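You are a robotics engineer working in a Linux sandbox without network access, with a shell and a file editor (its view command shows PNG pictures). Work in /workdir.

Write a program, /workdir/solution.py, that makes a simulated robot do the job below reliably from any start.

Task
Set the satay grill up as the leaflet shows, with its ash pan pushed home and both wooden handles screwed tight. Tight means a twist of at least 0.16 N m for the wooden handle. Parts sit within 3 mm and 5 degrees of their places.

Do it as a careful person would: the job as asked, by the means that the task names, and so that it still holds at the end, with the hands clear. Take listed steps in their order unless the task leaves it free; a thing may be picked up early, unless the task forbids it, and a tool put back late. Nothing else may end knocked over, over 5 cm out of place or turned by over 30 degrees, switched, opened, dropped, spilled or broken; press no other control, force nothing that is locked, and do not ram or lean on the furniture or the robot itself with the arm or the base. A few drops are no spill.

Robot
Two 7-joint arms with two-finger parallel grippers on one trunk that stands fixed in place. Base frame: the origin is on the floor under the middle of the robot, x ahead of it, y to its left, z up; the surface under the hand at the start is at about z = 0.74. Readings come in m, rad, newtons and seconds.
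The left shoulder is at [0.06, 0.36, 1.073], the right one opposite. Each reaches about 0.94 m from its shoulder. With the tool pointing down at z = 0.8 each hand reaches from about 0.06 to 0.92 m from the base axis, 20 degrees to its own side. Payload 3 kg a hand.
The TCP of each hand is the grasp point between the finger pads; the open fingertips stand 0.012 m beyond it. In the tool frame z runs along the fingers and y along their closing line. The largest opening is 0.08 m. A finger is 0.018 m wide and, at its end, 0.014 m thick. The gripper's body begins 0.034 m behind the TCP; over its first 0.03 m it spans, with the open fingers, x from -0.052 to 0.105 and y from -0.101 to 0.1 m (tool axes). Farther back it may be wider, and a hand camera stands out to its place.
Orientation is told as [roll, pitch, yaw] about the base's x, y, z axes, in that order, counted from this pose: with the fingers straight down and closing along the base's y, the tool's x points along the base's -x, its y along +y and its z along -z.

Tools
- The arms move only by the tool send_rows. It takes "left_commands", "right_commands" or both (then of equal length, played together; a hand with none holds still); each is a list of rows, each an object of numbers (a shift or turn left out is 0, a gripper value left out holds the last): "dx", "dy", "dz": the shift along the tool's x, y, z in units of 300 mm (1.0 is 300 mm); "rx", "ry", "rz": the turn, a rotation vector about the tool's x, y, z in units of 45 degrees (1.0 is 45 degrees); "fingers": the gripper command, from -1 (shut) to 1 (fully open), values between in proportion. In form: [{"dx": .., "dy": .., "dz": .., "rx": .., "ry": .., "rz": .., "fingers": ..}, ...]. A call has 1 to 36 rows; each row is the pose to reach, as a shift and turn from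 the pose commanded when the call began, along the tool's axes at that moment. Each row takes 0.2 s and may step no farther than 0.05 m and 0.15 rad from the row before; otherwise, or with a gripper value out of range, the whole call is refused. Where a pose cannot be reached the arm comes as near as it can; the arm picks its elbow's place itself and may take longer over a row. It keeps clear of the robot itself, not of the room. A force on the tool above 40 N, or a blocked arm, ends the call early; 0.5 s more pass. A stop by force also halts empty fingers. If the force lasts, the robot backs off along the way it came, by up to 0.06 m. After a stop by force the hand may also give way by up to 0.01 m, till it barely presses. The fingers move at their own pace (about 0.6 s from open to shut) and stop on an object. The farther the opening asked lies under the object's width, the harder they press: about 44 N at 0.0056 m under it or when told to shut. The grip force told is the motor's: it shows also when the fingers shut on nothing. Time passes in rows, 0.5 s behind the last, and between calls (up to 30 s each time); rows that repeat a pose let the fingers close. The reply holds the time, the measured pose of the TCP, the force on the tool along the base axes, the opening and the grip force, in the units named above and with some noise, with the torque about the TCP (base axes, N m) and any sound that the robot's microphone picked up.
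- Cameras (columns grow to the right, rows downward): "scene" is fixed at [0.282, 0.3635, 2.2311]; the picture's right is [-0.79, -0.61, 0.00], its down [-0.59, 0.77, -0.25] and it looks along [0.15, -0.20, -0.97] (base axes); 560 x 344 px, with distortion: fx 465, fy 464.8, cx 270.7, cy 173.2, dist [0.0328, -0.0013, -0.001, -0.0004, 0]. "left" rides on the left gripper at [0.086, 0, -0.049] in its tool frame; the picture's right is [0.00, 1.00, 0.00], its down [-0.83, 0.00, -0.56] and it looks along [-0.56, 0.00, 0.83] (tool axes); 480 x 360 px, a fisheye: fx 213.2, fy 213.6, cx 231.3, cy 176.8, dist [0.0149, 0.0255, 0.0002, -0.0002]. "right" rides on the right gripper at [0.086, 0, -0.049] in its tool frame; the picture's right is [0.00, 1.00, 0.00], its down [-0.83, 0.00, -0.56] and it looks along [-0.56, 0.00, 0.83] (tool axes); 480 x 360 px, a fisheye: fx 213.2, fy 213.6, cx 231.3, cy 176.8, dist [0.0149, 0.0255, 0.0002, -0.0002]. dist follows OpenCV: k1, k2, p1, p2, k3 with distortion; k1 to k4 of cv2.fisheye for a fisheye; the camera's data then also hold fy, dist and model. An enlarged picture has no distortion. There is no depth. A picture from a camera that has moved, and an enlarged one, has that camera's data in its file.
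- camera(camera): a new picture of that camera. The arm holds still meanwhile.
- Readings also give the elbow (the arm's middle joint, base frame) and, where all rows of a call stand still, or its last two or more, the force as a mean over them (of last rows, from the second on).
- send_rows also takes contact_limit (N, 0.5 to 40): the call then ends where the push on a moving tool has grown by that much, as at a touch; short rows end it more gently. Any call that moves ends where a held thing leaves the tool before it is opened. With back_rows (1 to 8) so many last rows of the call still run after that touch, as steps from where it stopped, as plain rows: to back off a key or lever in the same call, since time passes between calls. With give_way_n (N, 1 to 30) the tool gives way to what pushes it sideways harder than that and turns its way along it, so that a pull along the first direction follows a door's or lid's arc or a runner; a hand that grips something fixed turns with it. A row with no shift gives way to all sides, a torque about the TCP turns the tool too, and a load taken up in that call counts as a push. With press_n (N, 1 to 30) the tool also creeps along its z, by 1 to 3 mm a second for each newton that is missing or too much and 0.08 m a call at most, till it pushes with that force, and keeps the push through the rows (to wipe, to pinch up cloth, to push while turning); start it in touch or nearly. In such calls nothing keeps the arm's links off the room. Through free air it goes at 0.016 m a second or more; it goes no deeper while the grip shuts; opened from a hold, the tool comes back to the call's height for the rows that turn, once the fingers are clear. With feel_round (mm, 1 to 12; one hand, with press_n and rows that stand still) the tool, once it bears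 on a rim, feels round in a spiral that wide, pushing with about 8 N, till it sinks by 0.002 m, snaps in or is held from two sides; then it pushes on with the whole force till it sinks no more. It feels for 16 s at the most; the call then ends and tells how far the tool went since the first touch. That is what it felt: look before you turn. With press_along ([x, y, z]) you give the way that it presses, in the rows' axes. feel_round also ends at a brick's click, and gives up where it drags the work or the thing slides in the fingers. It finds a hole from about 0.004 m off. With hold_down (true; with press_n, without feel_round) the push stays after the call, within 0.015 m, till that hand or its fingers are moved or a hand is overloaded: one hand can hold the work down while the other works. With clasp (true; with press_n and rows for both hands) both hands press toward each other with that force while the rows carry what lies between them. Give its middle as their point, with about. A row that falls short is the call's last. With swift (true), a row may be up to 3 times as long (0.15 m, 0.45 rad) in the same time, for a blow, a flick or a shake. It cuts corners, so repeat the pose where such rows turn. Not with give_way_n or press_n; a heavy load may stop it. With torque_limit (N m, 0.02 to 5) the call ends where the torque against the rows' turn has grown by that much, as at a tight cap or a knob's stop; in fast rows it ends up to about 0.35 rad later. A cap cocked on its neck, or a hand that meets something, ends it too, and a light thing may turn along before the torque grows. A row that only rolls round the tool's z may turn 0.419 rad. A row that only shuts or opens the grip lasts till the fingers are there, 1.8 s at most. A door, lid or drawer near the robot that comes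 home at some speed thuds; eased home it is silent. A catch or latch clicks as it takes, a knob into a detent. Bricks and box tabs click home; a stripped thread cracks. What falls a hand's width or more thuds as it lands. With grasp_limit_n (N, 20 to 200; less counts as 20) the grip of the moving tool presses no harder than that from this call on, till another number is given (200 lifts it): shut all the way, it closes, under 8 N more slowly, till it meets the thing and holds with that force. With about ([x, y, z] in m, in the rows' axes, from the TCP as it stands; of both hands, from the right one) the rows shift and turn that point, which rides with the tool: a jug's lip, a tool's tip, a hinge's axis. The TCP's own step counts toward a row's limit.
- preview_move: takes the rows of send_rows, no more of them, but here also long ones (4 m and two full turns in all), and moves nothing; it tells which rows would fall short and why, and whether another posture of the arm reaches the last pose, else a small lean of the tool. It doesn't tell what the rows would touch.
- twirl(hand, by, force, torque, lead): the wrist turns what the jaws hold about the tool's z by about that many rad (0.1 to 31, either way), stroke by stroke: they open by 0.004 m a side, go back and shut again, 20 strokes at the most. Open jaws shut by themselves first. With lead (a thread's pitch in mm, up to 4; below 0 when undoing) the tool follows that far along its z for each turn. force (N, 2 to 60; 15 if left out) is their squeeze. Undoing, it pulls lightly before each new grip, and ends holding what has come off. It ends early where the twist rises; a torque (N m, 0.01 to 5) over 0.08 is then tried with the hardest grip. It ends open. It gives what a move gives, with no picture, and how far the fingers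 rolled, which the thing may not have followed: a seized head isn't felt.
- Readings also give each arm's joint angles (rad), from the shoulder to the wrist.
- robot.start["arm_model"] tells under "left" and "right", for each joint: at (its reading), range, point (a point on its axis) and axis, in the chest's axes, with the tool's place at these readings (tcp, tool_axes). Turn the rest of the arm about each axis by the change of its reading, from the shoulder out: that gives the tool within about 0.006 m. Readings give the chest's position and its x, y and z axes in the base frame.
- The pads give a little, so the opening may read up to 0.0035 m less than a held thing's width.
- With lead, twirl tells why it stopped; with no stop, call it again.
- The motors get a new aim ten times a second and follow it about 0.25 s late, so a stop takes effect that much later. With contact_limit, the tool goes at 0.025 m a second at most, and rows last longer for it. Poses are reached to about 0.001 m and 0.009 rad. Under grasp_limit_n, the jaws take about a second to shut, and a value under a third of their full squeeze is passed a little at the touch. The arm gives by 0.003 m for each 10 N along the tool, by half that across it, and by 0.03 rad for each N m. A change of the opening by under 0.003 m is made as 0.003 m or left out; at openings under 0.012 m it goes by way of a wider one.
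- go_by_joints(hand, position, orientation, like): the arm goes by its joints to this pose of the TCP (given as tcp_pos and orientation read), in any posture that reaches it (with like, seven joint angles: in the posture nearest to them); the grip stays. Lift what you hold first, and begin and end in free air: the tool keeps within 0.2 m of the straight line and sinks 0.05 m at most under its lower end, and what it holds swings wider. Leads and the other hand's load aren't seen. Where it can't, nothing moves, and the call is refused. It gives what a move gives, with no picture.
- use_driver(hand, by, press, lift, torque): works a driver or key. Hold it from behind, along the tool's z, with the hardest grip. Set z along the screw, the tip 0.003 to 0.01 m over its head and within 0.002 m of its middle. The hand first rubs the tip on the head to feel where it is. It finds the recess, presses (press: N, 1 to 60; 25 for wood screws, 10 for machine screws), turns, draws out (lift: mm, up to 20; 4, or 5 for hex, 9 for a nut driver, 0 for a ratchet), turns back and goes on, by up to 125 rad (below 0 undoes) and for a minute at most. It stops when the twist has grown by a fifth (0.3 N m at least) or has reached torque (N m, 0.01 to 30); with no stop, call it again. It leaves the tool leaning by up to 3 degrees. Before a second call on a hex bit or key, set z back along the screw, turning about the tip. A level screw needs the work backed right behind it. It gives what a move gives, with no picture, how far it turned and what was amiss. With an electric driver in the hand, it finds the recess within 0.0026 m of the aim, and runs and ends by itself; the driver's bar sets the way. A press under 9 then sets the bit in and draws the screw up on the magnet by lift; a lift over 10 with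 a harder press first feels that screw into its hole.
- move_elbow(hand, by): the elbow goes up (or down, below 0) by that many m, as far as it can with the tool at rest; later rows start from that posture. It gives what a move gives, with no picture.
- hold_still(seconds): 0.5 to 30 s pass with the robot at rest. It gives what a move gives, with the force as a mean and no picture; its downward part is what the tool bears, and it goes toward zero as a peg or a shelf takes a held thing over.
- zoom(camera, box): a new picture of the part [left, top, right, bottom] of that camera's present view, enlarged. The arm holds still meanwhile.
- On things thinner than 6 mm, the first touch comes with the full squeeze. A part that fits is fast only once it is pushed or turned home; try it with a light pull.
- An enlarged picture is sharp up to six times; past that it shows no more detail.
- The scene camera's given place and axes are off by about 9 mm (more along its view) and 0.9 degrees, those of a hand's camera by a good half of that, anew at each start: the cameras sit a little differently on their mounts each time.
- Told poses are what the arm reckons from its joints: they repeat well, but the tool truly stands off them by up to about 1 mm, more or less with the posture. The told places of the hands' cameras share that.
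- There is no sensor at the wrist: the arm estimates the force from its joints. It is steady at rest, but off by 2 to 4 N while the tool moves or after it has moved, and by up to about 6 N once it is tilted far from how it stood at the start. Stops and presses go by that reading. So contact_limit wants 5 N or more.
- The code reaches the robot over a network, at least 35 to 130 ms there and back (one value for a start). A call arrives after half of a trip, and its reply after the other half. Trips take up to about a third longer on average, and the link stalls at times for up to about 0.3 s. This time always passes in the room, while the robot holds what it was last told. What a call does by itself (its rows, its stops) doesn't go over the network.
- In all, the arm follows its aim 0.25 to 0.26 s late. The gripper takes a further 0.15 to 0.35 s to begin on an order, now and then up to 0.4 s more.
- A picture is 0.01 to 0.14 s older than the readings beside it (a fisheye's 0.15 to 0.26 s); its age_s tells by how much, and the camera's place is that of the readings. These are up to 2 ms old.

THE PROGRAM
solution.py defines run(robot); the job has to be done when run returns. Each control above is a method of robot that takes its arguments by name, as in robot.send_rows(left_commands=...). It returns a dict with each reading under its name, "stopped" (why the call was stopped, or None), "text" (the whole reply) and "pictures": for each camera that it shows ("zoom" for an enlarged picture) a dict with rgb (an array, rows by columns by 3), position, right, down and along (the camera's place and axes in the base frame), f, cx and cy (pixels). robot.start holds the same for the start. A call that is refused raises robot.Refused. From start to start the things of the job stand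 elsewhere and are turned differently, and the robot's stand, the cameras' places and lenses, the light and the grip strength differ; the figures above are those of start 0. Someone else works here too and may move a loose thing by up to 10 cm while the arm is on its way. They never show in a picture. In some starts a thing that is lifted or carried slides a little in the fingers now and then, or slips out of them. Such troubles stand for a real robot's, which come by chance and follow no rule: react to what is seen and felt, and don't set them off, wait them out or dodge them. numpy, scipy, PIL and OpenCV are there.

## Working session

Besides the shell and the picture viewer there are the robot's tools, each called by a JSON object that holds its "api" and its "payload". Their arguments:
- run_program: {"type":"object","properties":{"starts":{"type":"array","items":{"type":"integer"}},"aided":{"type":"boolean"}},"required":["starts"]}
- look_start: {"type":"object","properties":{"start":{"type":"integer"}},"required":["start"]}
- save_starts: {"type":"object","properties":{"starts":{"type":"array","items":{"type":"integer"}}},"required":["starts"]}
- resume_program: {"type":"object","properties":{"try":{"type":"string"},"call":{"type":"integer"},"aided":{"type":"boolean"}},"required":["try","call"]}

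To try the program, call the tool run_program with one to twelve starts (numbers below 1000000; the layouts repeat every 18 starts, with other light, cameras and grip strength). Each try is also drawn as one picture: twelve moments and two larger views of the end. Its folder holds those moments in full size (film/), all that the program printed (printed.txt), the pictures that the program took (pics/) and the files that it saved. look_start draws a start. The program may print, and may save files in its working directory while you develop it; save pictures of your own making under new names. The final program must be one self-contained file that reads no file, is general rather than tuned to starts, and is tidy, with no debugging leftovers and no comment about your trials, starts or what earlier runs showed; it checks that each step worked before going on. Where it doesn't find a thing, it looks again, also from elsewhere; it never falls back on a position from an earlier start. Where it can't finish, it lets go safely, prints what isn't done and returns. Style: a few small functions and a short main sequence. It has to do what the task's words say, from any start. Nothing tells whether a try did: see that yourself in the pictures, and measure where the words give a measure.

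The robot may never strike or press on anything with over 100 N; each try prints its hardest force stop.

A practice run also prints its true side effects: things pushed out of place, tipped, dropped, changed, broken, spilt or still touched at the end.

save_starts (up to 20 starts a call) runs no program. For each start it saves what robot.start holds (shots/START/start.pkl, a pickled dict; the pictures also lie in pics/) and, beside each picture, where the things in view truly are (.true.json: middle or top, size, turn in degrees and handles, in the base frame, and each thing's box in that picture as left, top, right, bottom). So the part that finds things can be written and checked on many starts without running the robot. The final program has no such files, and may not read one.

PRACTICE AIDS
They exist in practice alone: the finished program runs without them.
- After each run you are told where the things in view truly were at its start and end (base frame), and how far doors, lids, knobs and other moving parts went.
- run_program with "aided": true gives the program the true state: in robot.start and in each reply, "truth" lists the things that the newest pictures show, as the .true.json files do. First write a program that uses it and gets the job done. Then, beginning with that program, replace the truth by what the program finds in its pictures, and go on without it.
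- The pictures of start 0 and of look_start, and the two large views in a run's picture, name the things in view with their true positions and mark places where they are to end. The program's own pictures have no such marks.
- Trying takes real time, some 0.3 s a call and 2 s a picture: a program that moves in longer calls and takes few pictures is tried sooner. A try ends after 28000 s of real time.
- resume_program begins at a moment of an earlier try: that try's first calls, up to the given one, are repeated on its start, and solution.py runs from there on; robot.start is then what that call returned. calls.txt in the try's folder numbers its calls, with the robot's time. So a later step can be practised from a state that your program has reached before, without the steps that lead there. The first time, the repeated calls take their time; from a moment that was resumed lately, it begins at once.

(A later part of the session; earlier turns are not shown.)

```bash
cd /workdir && ls -la . src dev && cat src/a_geometry.py src/b_shapes.py
```

```text
.:
total 80
drwxr-xr-x  8 agent agent  4096 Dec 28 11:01 .
drwxr-xr-x 22 root  root   4096 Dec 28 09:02 ..
-rw-r--r--  1 agent agent  2091 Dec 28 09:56 body.py
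drwxr-xr-x  2 agent agent  4096 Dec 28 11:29 dev
-rw-r--r--  1 agent agent  4332 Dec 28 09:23 lib0.py
-rw-r--r--  1 agent agent  5094 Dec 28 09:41 lib1.py
drwxr-xr-x  2 agent agent  4096 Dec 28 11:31 pics
drwxr-xr-x 30 agent agent  4096 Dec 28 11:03 runs
drwxr-xr-x 20 agent agent  4096 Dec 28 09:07 shots
-rw-r--r--  1 agent agent 23292 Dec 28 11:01 solution.py
drwxr-xr-x  2 agent agent  4096 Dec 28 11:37 src
drwxr-xr-x  3 agent agent  4096 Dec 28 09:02 start0
-rw-r--r--  1 agent agent   249 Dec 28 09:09 truthlib.py

dev:
total 35504
drwxr-xr-x 2 agent agent    4096 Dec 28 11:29 .
drwxr-xr-x 8 agent agent    4096 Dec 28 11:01 ..
-rw-r--r-- 1 agent agent    1324 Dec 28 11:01 body_survey.py
-rw-r--r-- 1 agent agent    5990 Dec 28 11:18 cal.pkl
-rw-r--r-- 1 agent agent    5358 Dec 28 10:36 dims.py
-rw-r--r-- 1 agent agent    1147 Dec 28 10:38 dims2.py
-rw-r--r-- 1 agent agent    3393 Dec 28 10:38 dims3.py
-rw-r--r-- 1 agent agent    2862 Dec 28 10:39 dims4.py
-rw-r--r-- 1 agent agent     224 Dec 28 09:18 he.npy
-rw-r--r-- 1 agent agent     224 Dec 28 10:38 he2.npy
-rw-r--r-- 1 agent agent    2292 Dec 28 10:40 lay.py
-rw-r--r-- 1 agent agent    2456 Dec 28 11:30 load.py
-rw-r--r-- 1 agent agent    4051 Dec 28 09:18 m1.py
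-rw-r--r-- 1 agent agent    1342 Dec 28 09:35 m2.py
-rw-r--r-- 1 agent agent     441 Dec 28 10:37 show0.py
-rw-r--r-- 1 agent agent    2383 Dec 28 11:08 t_col.py
-rw-r--r-- 1 agent agent    1361 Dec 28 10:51 t_ik.py
-rw-r--r-- 1 agent agent    2867 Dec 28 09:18 tri.py
-rw-r--r-- 1 agent agent 2011318 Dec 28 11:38 world0.pkl
-rw-r--r-- 1 agent agent 2011318 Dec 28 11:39 world1.pkl
-rw-r--r-- 1 agent agent 2011318 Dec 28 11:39 world10.pkl
-rw-r--r-- 1 agent agent 2011318 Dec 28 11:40 world11.pkl
-rw-r--r-- 1 agent agent 2011318 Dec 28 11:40 world12.pkl
-rw-r--r-- 1 agent agent 2011318 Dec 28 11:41 world13.pkl
-rw-r--r-- 1 agent agent 2011318 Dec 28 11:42 world14.pkl
-rw-r--r-- 1 agent agent 2011318 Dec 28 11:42 world15.pkl
-rw-r--r-- 1 agent agent 2011318 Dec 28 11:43 world16.pkl
-rw-r--r-- 1 agent agent 2011318 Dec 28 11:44 world17.pkl
-rw-r--r-- 1 agent agent 2011318 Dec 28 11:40 world2.pkl
-rw-r--r-- 1 agent agent 2011318 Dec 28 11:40 world3.pkl
-rw-r--r-- 1 agent agent 2011318 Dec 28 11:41 world4.pkl
-rw-r--r-- 1 agent agent 2011318 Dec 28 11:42 world5.pkl
-rw-r--r-- 1 agent agent 2011318 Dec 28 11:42 world6.pkl
-rw-r--r-- 1 agent agent 2011318 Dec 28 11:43 world7.pkl
-rw-r--r-- 1 agent agent 2011318 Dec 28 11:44 world8.pkl
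-rw-r--r-- 1 agent agent 2011318 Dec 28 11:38 world9.pkl

src:
total 64
drwxr-xr-x 2 agent agent  4096 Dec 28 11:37 .
drwxr-xr-x 8 agent agent  4096 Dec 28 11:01 ..
-rw-r--r-- 1 agent agent  5958 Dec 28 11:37 a_geometry.py
-rw-r--r-- 1 agent agent  6578 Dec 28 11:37 b_shapes.py
-rw-r--r-- 1 agent agent  7240 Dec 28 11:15 c_vision.py
-rw-r--r-- 1 agent agent  7540 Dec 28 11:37 d_finding.py
-rw-r--r-- 1 agent agent  6838 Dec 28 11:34 e_arms.py
-rw-r--r-- 1 agent agent 14594 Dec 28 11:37 f_planning.py
"""Sets the satay grill up as its leaflet shows.

Every part is known by its shape. The hand cameras find the parts and fit these shapes to
the edges in their pictures; a planner then picks a hand and a grasp that are in reach and
clear of everything else. Poses are 4x4 matrices in the base frame; lengths are in metres,
except in the shape tables, which are in millimetres.
"""
from dataclasses import dataclass
from functools import cache
from itertools import product

import cv2
import numpy as np
from numpy.linalg import inv, norm
from scipy.ndimage import gaussian_filter1d
from scipy.sparse.csgraph import dijkstra
from scipy.spatial import ConvexHull
from scipy.spatial.transform import Rotation

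PI = np.pi
MM = 0.001
DEG = PI / 180
MM_AND_DEG = np.repeat([MM, DEG], 3)


class Trouble(Exception):
    """A step did not go as planned."""


# ---------------------------------------------------------------- poses and shapes

def shift(x=0.0, y=0.0, z=0.0):
    pose = np.eye(4)
    pose[:3, 3] = x, y, z
    return pose


def turn(x=0.0, y=0.0, z=0.0):
    pose = np.eye(4)
    pose[:3, :3] = Rotation.from_rotvec([x, y, z]).as_matrix()
    return pose


def flat(x, y, z, yaw):
    return shift(x, y, z) @ turn(z=yaw)


def nudge(twist):
    return shift(*twist[:3]) @ turn(*twist[3:])


def twist_of(pose):
    return np.r_[pose[:3, 3], Rotation.from_matrix(pose[:3, :3]).as_rotvec()]


def yaw_of(pose):
    return np.arctan2(pose[1, 0], pose[0, 0])


def apply(pose, points):
    return points @ pose[..., :3, :3].swapaxes(-1, -2) + pose[..., None, :3, 3]


def dot(a, b):
    return (a * b).sum(-1, keepdims=True)


def unit(vectors):
    return vectors / (norm(vectors, axis=-1, keepdims=True) + 1e-9)


def gap(a, b):
    """The distance and the angle between two poses."""
    twist = twist_of(inv(a) @ b)
    return norm(twist[:3]), norm(twist[3:])


def between(a, b, count):
    """Poses at even steps on the straight way from a to b, with b as the last."""
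    twist = twist_of(inv(a) @ b)
    return [a @ nudge(twist * i / count) for i in range(1, count + 1)]


def box(xs, ys, zs):
    return np.array(list(product(xs, ys, zs)), float)


def prism(xs, outline):
    return np.array([(x, y, z) for x in xs for y, z in outline], float)


def lathe(*profile, sides=range(32)):
    angles = np.array(sides) * PI / 16
    return np.array([(r * np.cos(a), r * np.sin(a), z) for r, z in profile for a in angles])


def tube(*section):
    return [lathe(*section, sides=(i, i + 1)) for i in range(32)]


def mirrored(*solids, signs=(-1, 1, 1)):
    return [*solids, *(solid * signs for solid in solids)]


class Shape:
    """Convex solids, with sample points along their edges and all over their faces."""

    def __init__(self, solids, step=4):
        self.solids = [solid * MM for solid in solids]
        hulls = [ConvexHull(solid) for solid in self.solids]
        planes = [np.unique(hull.equations.round(7), axis=0) for hull in hulls]
        self.planes = np.vstack(planes)
        self.firsts = np.cumsum([0] + [len(p) for p in planes[:-1]])
        edges = np.array([edge for hull in hulls for edge in self.edges(hull, step * MM)])
        points, _, one, two = edges.transpose(1, 0, 2)
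        bare = np.ones(len(edges), bool)
        for a, b in ((one, two), (two, one)):
            inward = a * (a * b).sum(1, keepdims=True) - b
            inward /= norm(inward, axis=1, keepdims=True)
            bare &= self.distance(points + 0.2 * MM * (inward + a / 2)) > 0
        self.points, self.tangents, self.one, self.two = edges[bare].transpose(1, 0, 2)
        skin = np.vstack([self.points] + [self.skin(hull) for hull in hulls])
        self.cloud = skin[np.unique((skin / (6 * MM)).round(), axis=0, return_index=True)[1]]
        self.middle = (skin.min(0) + skin.max(0)) / 2
        self.radius = norm(skin - self.middle, axis=1).max()

    @staticmethod
    def edges(hull, step):
        normals = hull.equations[:, :3]
        for i, j in ((i, j) for i, others in enumerate(hull.neighbors) for j in others if i < j):
            if normals[i] @ normals[j] < 0.9999:
                a, b = hull.points[np.intersect1d(hull.simplices[i], hull.simplices[j])]
                count = max(1, round(norm(b - a) / step))
                for t in (np.arange(count) + 0.5) / count:
                    yield a + t * (b - a), (b - a) / norm(b - a), normals[i], normals[j]

    @staticmethod
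    def skin(hull):
        points = [hull.points]
        for corners in hull.points[hull.simplices]:
            count = int(norm(corners - corners[[1, 2, 0]], axis=1).max() / (6 * MM)) + 1
            i, j = np.triu_indices(count + 1)
            points.append(np.c_[i, j - i, count - j] @ corners / count)
        return np.vstack(points)

    def distance(self, points):
        """How far at least each point lies outside the shape (below 0: inside)."""
        heights = points @ self.planes[:, :3].T + self.planes[:, 3]
        return np.maximum.reduceat(heights, self.firsts, axis=1).min(1)

    def hides(self, points, eye, margin=0.0):
        """Whether the shape, grown by the margin, lies between each point and the eye."""
        here = points @ self.planes[:, :3].T + self.planes[:, 3] - margin
        rate = (eye - points) @ self.planes[:, :3].T + 1e-12
        enter = np.maximum.reduceat(np.where(rate < 0, -here / rate, 0), self.firsts, axis=1)
        leave = np.minimum.reduceat(np.where(rate > 0, -here / rate, 2), self.firsts, axis=1)
        return ((enter.clip(0) < leave) & (leave < 1)).any(1)

    def outline(self, eye):
        """The indices of the edge points that show from the eye."""
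        one, two = (((eye - self.points) * n).sum(1) > 0 for n in (self.one, self.two))
        sharp = (self.one * self.two).sum(1) < 0.8
        shown = np.flatnonzero((one != two) | (one & sharp))
        lifted = self.points + 0.1 * MM * (self.one + self.two)
        return shown[~self.hides(lifted[shown], eye)]



# ---------------------------------------------------------------- the parts and the hand

DOWN = turn(y=PI)


def place(x, y, z, yaw=0):
    return flat(x * MM, y * MM, z * MM, yaw * DEG)


class Grasp:
    """The tool's pose in a thing's frame, in mm and degrees: fingers down and closing along y,
    then turned by the yaw and tilted so that the hand's camera rises. The thing is that wide
    between the fingers. With a lean they come askew, and the thing rights itself in their grip."""

    def __init__(self, x, y, z, width, yaw=0, tilt=0, lean=0, cost=0.0):
        self.pose = place(x, y, z, yaw) @ DOWN @ turn(y=tilt * DEG)
        self.taking = self.pose @ turn(x=lean * DEG)
        self.width, self.opening, self.cost = width, max(round(width) + 9, 14), cost


@dataclass(eq=False)
class Kind:
    """A kind of thing. Lengths are in mm and angles in degrees."""
    name: str
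    shape: Shape
    colour: str                 # the stuff that it shows from all sides
    height: float               # ... at this height over the table
    period: int                 # after how much of a turn on the table it looks the same
    rests: tuple = (shift(),)   # how it may rest on the table
    spin: int = 360             # after how much of a turn about its own z it can be held the same
    grasps: tuple = ()
    seats: tuple = ()           # its places in the grill's frame
    entry: tuple = (0, 0, 25)   # from where it goes straight into its place

    @property
    def spins(self):
        return np.array([turn(z=angle * DEG) for angle in range(0, 360, self.spin)])


def tooth(a, b):
    return prism((137, 140), [(a, 105), (a, 113), (a + 3, 117), (b - 3, 117), (b, 113), (b, 105)])


# x runs along the grill, y from the ash pan's slot to the clips of the wind shield.
GRILL = Kind("grill", Shape([
    box((-140, 140), (-52, 52), (30.3, 33.5)),
    box((-137, 137), (49, 52), (33.5, 105)),
    box((-92, 92), (-52, -49), (56.3, 105)),
    *mirrored(
        box((92, 137), (-52, -49), (33.5, 105)),
        box((137, 140), (-52, 52), (33.5, 105)),
        tooth(-52, -36), tooth(-24, 24), tooth(36, 52),
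        box((92, 95), (-49, 49), (33.5, 60.7)),
        box((129.5, 137), (-49, 49), (60, 64)),
        box((140, 212), (-14, 14), (76.5, 80)),
        lathe((4, 80), (4, 92.8), (3, 94), sides=range(0, 32, 2)) + (197, 0, 0),
        box((118, 136), (37, 50.7), (0, 30.3)),
        box((118, 136), (-50.7, -37), (0, 30.3)),
        prism((108, 130), [(57.7, 64), (60.4, 64), (60.4, 106), (57.7, 96)])),
    box((118, 140), (-60, -52), (54.2, 57.4)),
    lathe((31.1, 54.2), (31.1, 57.4)) + (138, -88, 0),
    *(wall + (138, -88, 0) for wall in tube((27, 57.4), (28.3, 72), (31.1, 72), (31.1, 57.4)))]),
    "metal", 75, 360)
RING = place(138, -88, 57.4)
HANDLE = Kind(
    "wooden handle", Shape([lathe((12, 0), (12, 18)), lathe((12, 18), (16, 24), (16, 46), (12.7, 52))], 2),
    "wood", 16, 360, rests=(place(-26.5, 0, 16) @ turn(y=PI / 2), shift()), spin=30,
    grasps=[Grasp(0, 0, 38, 32)] + [Grasp(3 * side, 0, 35, 32, 0, side * tilt, cost=tilt / 200)
                                    for side in (-1, 1) for tilt in (60, 75, 90, 105, 120)],
    seats=[place(x, 0, 80) for x in (197, -197)], entry=(0, 0, 24))
PAN = Kind(
    "ash pan", Shape([box((-98, 98), (-3, 0), (0, 24)), box((-14, 14), (-28.5, -3), (2, 21.5)),
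                      box((-89, 89), (0, 94), (0, 2)), box((-89, 89), (91.5, 94), (2, 17)),
                      *mirrored(box((86.5, 89), (0, 91.5), (2, 17)))]),
    "metal", 14, 360, grasps=[Grasp(0, -19, 19, 28, 90, -28), Grasp(0, -19, 19, 28, -90, 28)],
    seats=[place(0, -52, 33.5)], entry=(0, -106, 0))
GRATE = Kind(
    "fire grate", Shape([box((-134, 134), (-46.5, 46.5), (0, 4)), box((-3.5, 3.5), (-24, 24), (4, 33)),
                         *mirrored(box((25, 116), (16.5, 20.5), (4, 7)), box((25, 116), (-20.5, -16.5), (4, 7)))]),
    "dark", 4, 180, spin=180, grasps=[Grasp(0, 0, 23, 7, 90), Grasp(0, 0, 25, 7, 90, 15, cost=1)],
    seats=[place(0, 0, 64)], entry=(0, 0, 62))
LOG = Kind(
    "charcoal log", Shape([prism((-50, 50), [(-9.8, 0), (9.8, 0), (19.6, 17), (9.8, 34), (-9.8, 34), (-19.6, 17)])], 3),
    "dark", 17, 180, spin=180,
    grasps=[Grasp(x, 0, 21, 39, 0, tilt, cost=(abs(x) + abs(tilt)) / 30) for x in (-20, 0, 20) for tilt in (-15, 0, 15)],
    seats=[place(x, 0, 68) for x in (71, -71)], entry=(0, 0, 48))
BAR = Kind(
    "skewer bar", Shape([box((-143, 143), (-4.8, 4.8), (3.8, 13.4)), *mirrored(box((143, 153), (-8.6, 8.6), (0, 17.2)))]),
    "metal", 11, 180, spin=180,
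    grasps=[Grasp(x, 0, 19.5 + abs(tilt) / 8, 10, 0, tilt, lean, (x / 45) ** 2 + (abs(tilt) + 2 * abs(lean)) / 12)
            for x in (-50, -25, 0, 25, 50) for tilt in (-20, 0, 20) for lean in (-10, 0, 10)],
    seats=[place(0, y, 101.2) for y in (30, -30)], entry=(0, 0, 24))
SHIELD = Kind(
    "wind shield", Shape([box((-125, 125), (-1.8, 1.8), (0, 79.5))]), "metal", 60, 180, rests=(), spin=180,
    grasps=[Grasp(x, 0, 70, 3.6, 0, tilt, cost=(x / 40) ** 2 + abs(tilt) / 40)
            for x in (-50, -25, 0, 25, 50) for tilt in (-20, 0, 20)],
    seats=[place(0, 55, 64)], entry=(0, 0, 50))
POT = Kind(
    "basting pot", Shape([lathe((26, 0), (26, 43)), *tube((23, 43), (23, 48), (26, 48), (26, 43))]), "blue", 32, 1, spin=15,
    grasps=[Grasp(0, 0, 35, 52, 0, tilt, cost=abs(tilt) / 40) for tilt in (-20, 0, 20)], seats=[RING])
LID = Kind(
    "pot lid", Shape([lathe((19, 0), (21, 7)), lathe((26.3, 7), (26.3, 10)), lathe((7.9, 10), (7.9, 28), (6, 30))], 3),
    "blue", 9, 1, spin=15, grasps=[Grasp(0, 0, 25 + abs(tilt) / 8, 16, 0, tilt, cost=abs(tilt) / 20) for tilt in (-20, 0, 20)],
    seats=[RING @ place(0, 0, 41)], entry=(0, 0, 18))
BLOCK = Kind("slotted block", Shape(mirrored(box((-80, 80), (3.5, 22), (0, 25)), signs=(1, -1, 1))), "wood", 20, 180)
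LEAFLET_ORDER = [HANDLE, PAN, GRATE, LOG, BAR, SHIELD, POT, LID]


@cache
def hand_shape(opening):
    """The hand in the tool's frame, for an opening in whole millimetres."""
    y = opening / 2
    finger = [box((-9.5, 9.5), (y, y + 15), (-7, 12)),
              np.vstack([box((-9.5, 9.5), (y + 8, y + 15), (-7,)), box((-11, 11), (y + 15, y + 26), (-23, -34))])]
    return Shape([
        *mirrored(*finger, signs=(1, -1, 1)),
        np.vstack([box((-20, 20), (-101, 101), (-34,)), box((-32, 32), (-104, 104), (-125,))]),
        box((-55, -28), (-18, 18), (-83, -44)),
        prism((-17, 17), [(25, -85), (25, -98), (92, -84), (110, -69), (95, -45)])[:, [1, 0, 2]],
        lathe((50, -100), (50, -300), sides=range(0, 32, 4))], 8)
```

```bash
cd /workdir && cat src/c_vision.py src/d_finding.py
```

```text
# ---------------------------------------------------------------- pictures

CAMERA = shift(0.086, 0, -0.049) @ turn(y=-0.597) @ turn(z=PI / 2)


class View:
    """A picture from an arm's camera, and the hand that may hide things in it."""

    def __init__(self, picture, arm):
        self.picture, self.arm, self.hand = picture, arm, arm.hand
        self.told = camera_pose(picture)
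        self.tool = self.told @ inv(CAMERA) if picture.get("model") == "fisheye" else arm.pose
        self.image = cv2.GaussianBlur(np.log(picture["rgb"].astype(np.float32) + 25), (0, 0), 0.7)
        self.grain = np.median(norm(self.image[:, 2:] - self.image[:, :-2], axis=2))

    def posed(self, mount_error):
        """The camera's pose if it sits that far off its told place on the hand."""
        return self.tool @ CAMERA @ mount_error @ inv(self.tool @ CAMERA) @ self.told

    @property
    def pose(self):
        return self.posed(self.arm.mount_error)

    def pixels(self, points):
        return project(self.picture, points)

    def inside(self, pixels):
        height, width = self.image.shape[:2]
        framed = ((pixels > 3) & (pixels < (width - 4, height - 4))).all(-1)
        return framed & (norm(pixels - (self.picture["cx"], self.picture["cy"]), axis=-1) < 0.5 * width)

    def sample(self, image, pixels):
        pixels = pixels.astype(np.float32)
        return cv2.remap(image, pixels, None, cv2.INTER_LINEAR, borderMode=cv2.BORDER_REPLICATE)

    def hidden(self, points, blocks):
        """Whether each point (camera frame) lies behind the hand or the given shapes."""
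        result = np.zeros(len(points), bool)
        for shape, pose in [(self.hand, self.tool), *blocks]:
            into = inv(pose) @ self.pose
            result |= shape.hides(apply(into, points), into[:3, 3], 1 * MM)
        return result

    def cover(self, mask, shape, pose, reach):
        """Clears the mask where the shape shows, grown by about that much."""
        points = apply(inv(self.pose) @ pose, shape.cloud)
        points = points[points[:, 2] > 0.025]
        for (u, v), depth in zip(self.pixels(points).round().astype(int), norm(points, axis=1)):
            cv2.circle(mask, (u, v), round(reach * self.picture["f"] / depth), 0, -1)


def camera_pose(picture):
    pose = shift(*picture["position"])
    axes = np.c_[picture["right"], picture["down"], picture["along"]]
    pose[:3, :3] = Rotation.from_matrix(axes).as_matrix()
    return pose


def project(picture, points):
    """The pixels of points that are given in the camera's frame."""
    side, depth = points[..., :2], points[..., 2:]
    if picture.get("model") == "fisheye":
        radius = norm(side, axis=-1, keepdims=True) + 1e-9
        angle = np.arctan2(radius, depth)
        bent = 1 + sum(k * angle ** (2 * i + 2) for i, k in enumerate(picture["dist"]))
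        side = side / radius * angle * bent
    else:
        side = side / np.maximum(depth, 1e-6)
    return side * (picture["f"], picture.get("fy", picture["f"])) + (picture["cx"], picture["cy"])


def edge_profiles(shape, view, placing, x, blocks, reach):
    """For each edge point that shows: the edge strength across it, pixel by pixel, and how
    many pixels it moves across per unit of each unknown."""
    pose = placing(x, view)
    shown = shape.outline(inv(pose)[:3, 3])
    shown = shown[view.inside(view.pixels(apply(pose, shape.points[shown])))]
    shown = shown[~view.hidden(apply(pose, shape.points[shown]), blocks)]
    if not len(shown):
        return np.zeros((0, 2 * reach + 1)), np.zeros((0, len(x)))
    points = shape.points[shown]
    pixels = view.pixels(apply(pose, points))
    along = view.pixels(apply(pose, points + 0.1 * MM * shape.tangents[shown])) - pixels
    along /= norm(along, axis=1, keepdims=True) + 1e-9
    across = along[:, ::-1] * (1, -1)
    slopes = [((view.pixels(apply(placing(x + step, view), points)) - pixels) * across).sum(1) / 0.01
              for step in np.eye(len(x)) * 0.01]
    line = pixels[:, None] + np.arange(-reach - 1, reach + 2)[:, None] * across[:, None]
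    colours = sum(view.sample(view.image, line + k * along[:, None]) for k in (-2, 0, 2)) / 3
    return norm(colours[:, 2:] - colours[:, :-2], axis=2) / (view.grain + 0.005), np.array(slopes).T


def edge_peaks(strength):
    """Keeps the local maxima alone, each rated from 0 to 1, and tells their sub-pixel offsets."""
    left, right = np.roll(strength, 1, 1), np.roll(strength, -1, 1)
    peak = (strength > left) & (strength >= right)
    peak[:, [0, -1]] = False
    offsets = np.where(peak, (right - left) / (2 * (2 * strength - left - right) + 1e-9), 0)
    return peak * strength ** 2 / (strength ** 2 + 16), offsets


def search_edges(peaks, slopes):
    """A shrinking random search for the change of the unknowns that meets the most edges."""
    random, size, reach = np.random.default_rng(0), slopes.shape[1], peaks.shape[1] // 2
    mean, spread = np.zeros(size), np.eye(size)
    rows = np.arange(len(peaks))
    for _ in range(10):
        width = np.sqrt(((slopes @ spread) * slopes).sum(1).mean())
        smooth = gaussian_filter1d(peaks, max(0.7, width / 6), axis=1, mode="constant")
        tries = np.vstack([mean, random.multivariate_normal(mean, spread, 500)])
        columns = np.clip((tries @ slopes.T).round().astype(int) + reach, 0, 2 * reach)
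        best = tries[np.argsort(-smooth[rows, columns].mean(1))[:25]]
        mean, spread = best[:8].mean(0), 0.7 * np.cov(best.T) + 0.2 * spread
    return mean


def fit(shape, views, placing, size, blocks=(), search=True):
    """Fits a shape to the edges in the views. placing(x, view) is the shape's pose in the
    camera's frame for unknowns x, each expected within about 1. Gives x and the share of
    the shape's edges that were found."""
    x, share = np.zeros(size), 0.0
    for reach, width in [(60, None)] * search + [(6, 2.0), (5, 1.2), (4, 0.8), (4, 0.8)]:
        found = [edge_profiles(shape, view, placing, x, blocks, reach) for view in views]
        strength, slopes = (np.vstack(items) for items in zip(*found))
        if len(strength) < 12:
            return x, 0.0
        peaks, offsets = edge_peaks(strength)
        if width is None:
            few = slice(None, None, 1 + len(peaks) // 1200)
            x = search_edges(peaks[few], slopes[few])
            continue
        offsets, change = offsets + np.arange(-reach, reach + 1), np.zeros(size)
        for _ in range(6):
            weights = peaks * np.exp(-0.5 * ((offsets - (slopes @ change)[:, None]) / width) ** 2)
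            normal = slopes.T @ (slopes * weights.sum(1)[:, None]) + 4 * np.eye(size)
            change = np.linalg.solve(normal, slopes.T @ (weights * offsets).sum(1) - 4 * x)
        x, share = x + change, (weights.max(1) > 0.25).mean()
    return x, share


def fit_pose(shape, pose, views, axes, spread, blocks=()):
    """Fits a pose that may be off by about the spread: mm along and degrees about the axes."""
    free = np.diag(spread * MM_AND_DEG)[np.array(spread) > 0]

    def moved(x):
        return axes @ nudge(x @ free) @ inv(axes) @ pose

    x, share = fit(shape, views, lambda x, view: inv(view.pose) @ moved(x), len(free), blocks)
    return moved(x), share


# ---------------------------------------------------------------- finding things

TABLE = 0.74
CELL = 3 * MM
CORNER = np.array([0.15, -0.85])
CELLS = CORNER + CELL * np.indices((360, 620)).transpose(1, 2, 0)


@dataclass(eq=False)
class Thing:
    """A thing and its pose; seat is its place in the grill's frame once it is fitted."""
    kind: Kind
    pose: np.ndarray
    seat: np.ndarray = None

    @property
    def body(self):
        return self.kind.shape, self.pose

    @property
    def middle(self):
        return apply(self.pose, self.kind.shape.middle)[0]


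def ramp(values, start, end):
    return np.clip((values - start) / (end - start), 0, 1)


def plane_at(height, cells=CELLS):
    return np.dstack([cells, np.full(cells.shape[:2], TABLE + height * MM)])


def colours_in(view):
    """How much each pixel looks like each stuff, judged against the table's own colour."""
    light = np.log(cv2.GaussianBlur(view.picture["rgb"].astype(np.float32), (0, 0), 0.8) + 8)
    tint = light - light[..., 1:2] * np.float32([1, 0, 1])
    if view.arm.table_tint is None:
        pixels = view.pixels(apply(inv(view.pose), plane_at(0)[110:240:3, 110:490:3]))
        view.arm.table_tint = np.median(view.sample(tint, pixels)[view.inside(pixels)], 0)
    red, bright, blue = (tint - view.arm.table_tint).transpose(2, 0, 1)
    colours = {"table": ramp(blue, 0.22, 0.1) * ramp(abs(red), 0.16, 0.08),
               "wood": ramp(red + blue / 4, 0.09, 0.17) * ramp(red, -0.02, 0.06),
               "blue": ramp(blue - red, 0.75, 0.95) * ramp(blue, 0.45, 0.6)}
    colours["metal"] = 1 - sum(colours.values()).clip(max=1)
    colours["dark"] = colours["metal"] * ramp(bright, -0.6, -1.0)
    return colours


def footprint(shape, pose):
    """The cells that the shape covers, in a square with the pose's place in its middle."""
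    half = int(norm(apply(pose, shape.cloud)[:, :2], axis=1).max() / CELL) + 6
    image = np.zeros((8 * half + 4, 8 * half + 4), np.float32)
    for solid in shape.solids:
        corners = (apply(pose, solid)[:, 1::-1] / CELL + half + 0.5) * 4
        cv2.fillConvexPoly(image, cv2.convexHull(corners.astype(np.int32)), 1)
    return cv2.resize(image, None, fx=0.25, fy=0.25, interpolation=cv2.INTER_AREA)


def disc(radius):
    return cv2.getStructuringElement(cv2.MORPH_ELLIPSE, (2 * radius + 1, 2 * radius + 1))


class Overview:
    """The table from above, put together from many views. What is known is struck out."""

    def __init__(self, views):
        self.views = views
        self.colours = [colours_in(view) for view in views]
        self.masks = [view.inside(np.indices(view.image.shape[1::-1]).T).astype(np.float32, order="C") for view in views]
        for view, mask in zip(views, self.masks):
            view.cover(mask, view.hand, view.tool, 8 * MM)
        bare = cv2.erode((self.level(0, "table")[0] > 0.6).astype(np.uint8), disc(2))
        outline = max(cv2.findContours(bare, cv2.RETR_EXTERNAL, cv2.CHAIN_APPROX_SIMPLE)[0], key=len)
        self.top = cv2.fillConvexPoly(0 * bare, cv2.boxPoints(cv2.minAreaRect(outline)).astype(np.int32), 1)

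    def strike(self, thing):
        for view, mask in zip(self.views, self.masks):
            view.cover(mask, *thing.body, 4 * MM)

    def level(self, height, *colours):
        """For each cell at that height: the share of the views that show each colour there."""
        points, sums = plane_at(height), 0
        for view, mask, shown in zip(self.views, self.masks, self.colours):
            near = apply(inv(view.pose), points).astype(np.float32)
            layers = np.dstack([mask * shown[colour] for colour in colours] + [mask])
            weight = ramp(norm(near, axis=-1, keepdims=True), 0.85, 0.35) ** 2
            sums = sums + weight * view.sample(layers, view.pixels(near))
        return ((sums[..., :-1] + 0.01) / (sums[..., -1:] + 0.02)).astype(np.float32).transpose(2, 0, 1)

    def guesses(self, kind, count):
        """The poses at which the kind's footprint best matches its colour, with table round it."""
        stuff, table = self.level(kind.height, kind.colour, "table")
        stuff, table = stuff ** 3 * self.top, 1 - (1 - table) ** 3
        poses = [turn(z=yaw * DEG) @ rest for rest in kind.rests for yaw in range(0, kind.period, 3)]
        scores = []
        for pose in poses:
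            inner = footprint(kind.shape, pose)
            rim = cv2.dilate(inner, disc(4)) - cv2.dilate(inner, disc(1))
            scores.append(cv2.filter2D(stuff, -1, inner / inner.sum()) * cv2.filter2D(table, -1, rim / rim.sum()))
        best, which = np.max(scores, 0), np.argmax(scores, 0)
        for _ in range(count):
            i, j = np.unravel_index(best.argmax(), best.shape)
            yield shift(*CELLS[i, j], TABLE) @ poses[which[i, j]], best[i, j]
            cv2.circle(best, (j, i), 7, 0, -1)

    def find(self, kind, others):
        """The best match for a thing of that kind that rests on the table, if there is one."""
        found = []
        for pose, score in self.guesses(kind, 3):
            for guess in (pose, reversed_end_for_end(kind, pose))[:1 + (kind.period == 360)]:
                fitted, share = fit_resting(kind, guess, self.views, others)
                found.append((share * score ** 0.5, share, fitted))
        rating, share, pose = max(found, key=lambda item: item[0])
        return Thing(kind, pose) if share > 0.45 and rating > 0.28 else None

    def heaps(self):
        """Heights (mm) to keep over the other things on the table. They may rise toward the back;
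        the widest one, the leaflet, does so steeply."""
        table = self.level(0, "table")[0]
        doubtful, covered = (cv2.morphologyEx(self.top * (table < limit), cv2.MORPH_OPEN, disc(3)) for limit in (0.55, 0.25))
        labels = cv2.connectedComponents(doubtful)[1] * covered
        outlines = [cv2.convexHull(cv2.findNonZero(np.uint8(labels == label))) for label in np.unique(labels)[1:]]
        heights = np.zeros(table.shape)
        for rank, outline in enumerate(sorted(outlines, key=lambda outline: -np.ptp(outline[..., 0]))):
            inside = cv2.fillConvexPoly(0 * covered, outline, 1)
            depth = inside.cumsum(0) * CELL / MM
            heights = np.maximum(heights, inside * (25 + 0.4 * depth if rank else 12 + 2 * depth))
        return heights.clip(max=280)


def reversed_end_for_end(kind, pose):
    pivot = shift(*apply(pose, kind.shape.cloud).mean(0))
    return pivot @ turn(z=PI) @ inv(pivot) @ pose


def fit_resting(kind, pose, views, others, slack=4):
    """Fits a thing that keeps its height and may be off by some millimetres."""
    spread = (slack, slack, 0, 0, 0, (kind.period > 1) * min(8, slack * MM / kind.shape.radius / DEG))
    axes = shift(*apply(pose, kind.shape.middle)[0])
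    return fit_pose(kind.shape, pose, views, axes, spread, [other.body for other in others])


def calibrate(views, grill):
    """Fits the grill together with how each camera sits on its hand."""
    arms = list(dict.fromkeys(view.arm for view in views))
    spreads = np.array([(4, 4, 0, 0, 0, 1.5)] + [(3.5, 3.5, 6, 0.35, 0.35, 0.35)] * len(arms)) * MM_AND_DEG

    def poses(x):
        return [nudge(twist) for twist in x.reshape(-1, 6) * spreads]

    def placing(x, view):
        change, *errors = poses(x)
        return inv(view.posed(errors[arms.index(view.arm)])) @ grill @ change

    x, share = fit(GRILL.shape, views, placing, spreads.size)
    change, *errors = poses(x)
    return share, grill @ change, dict(zip(arms, errors))
```

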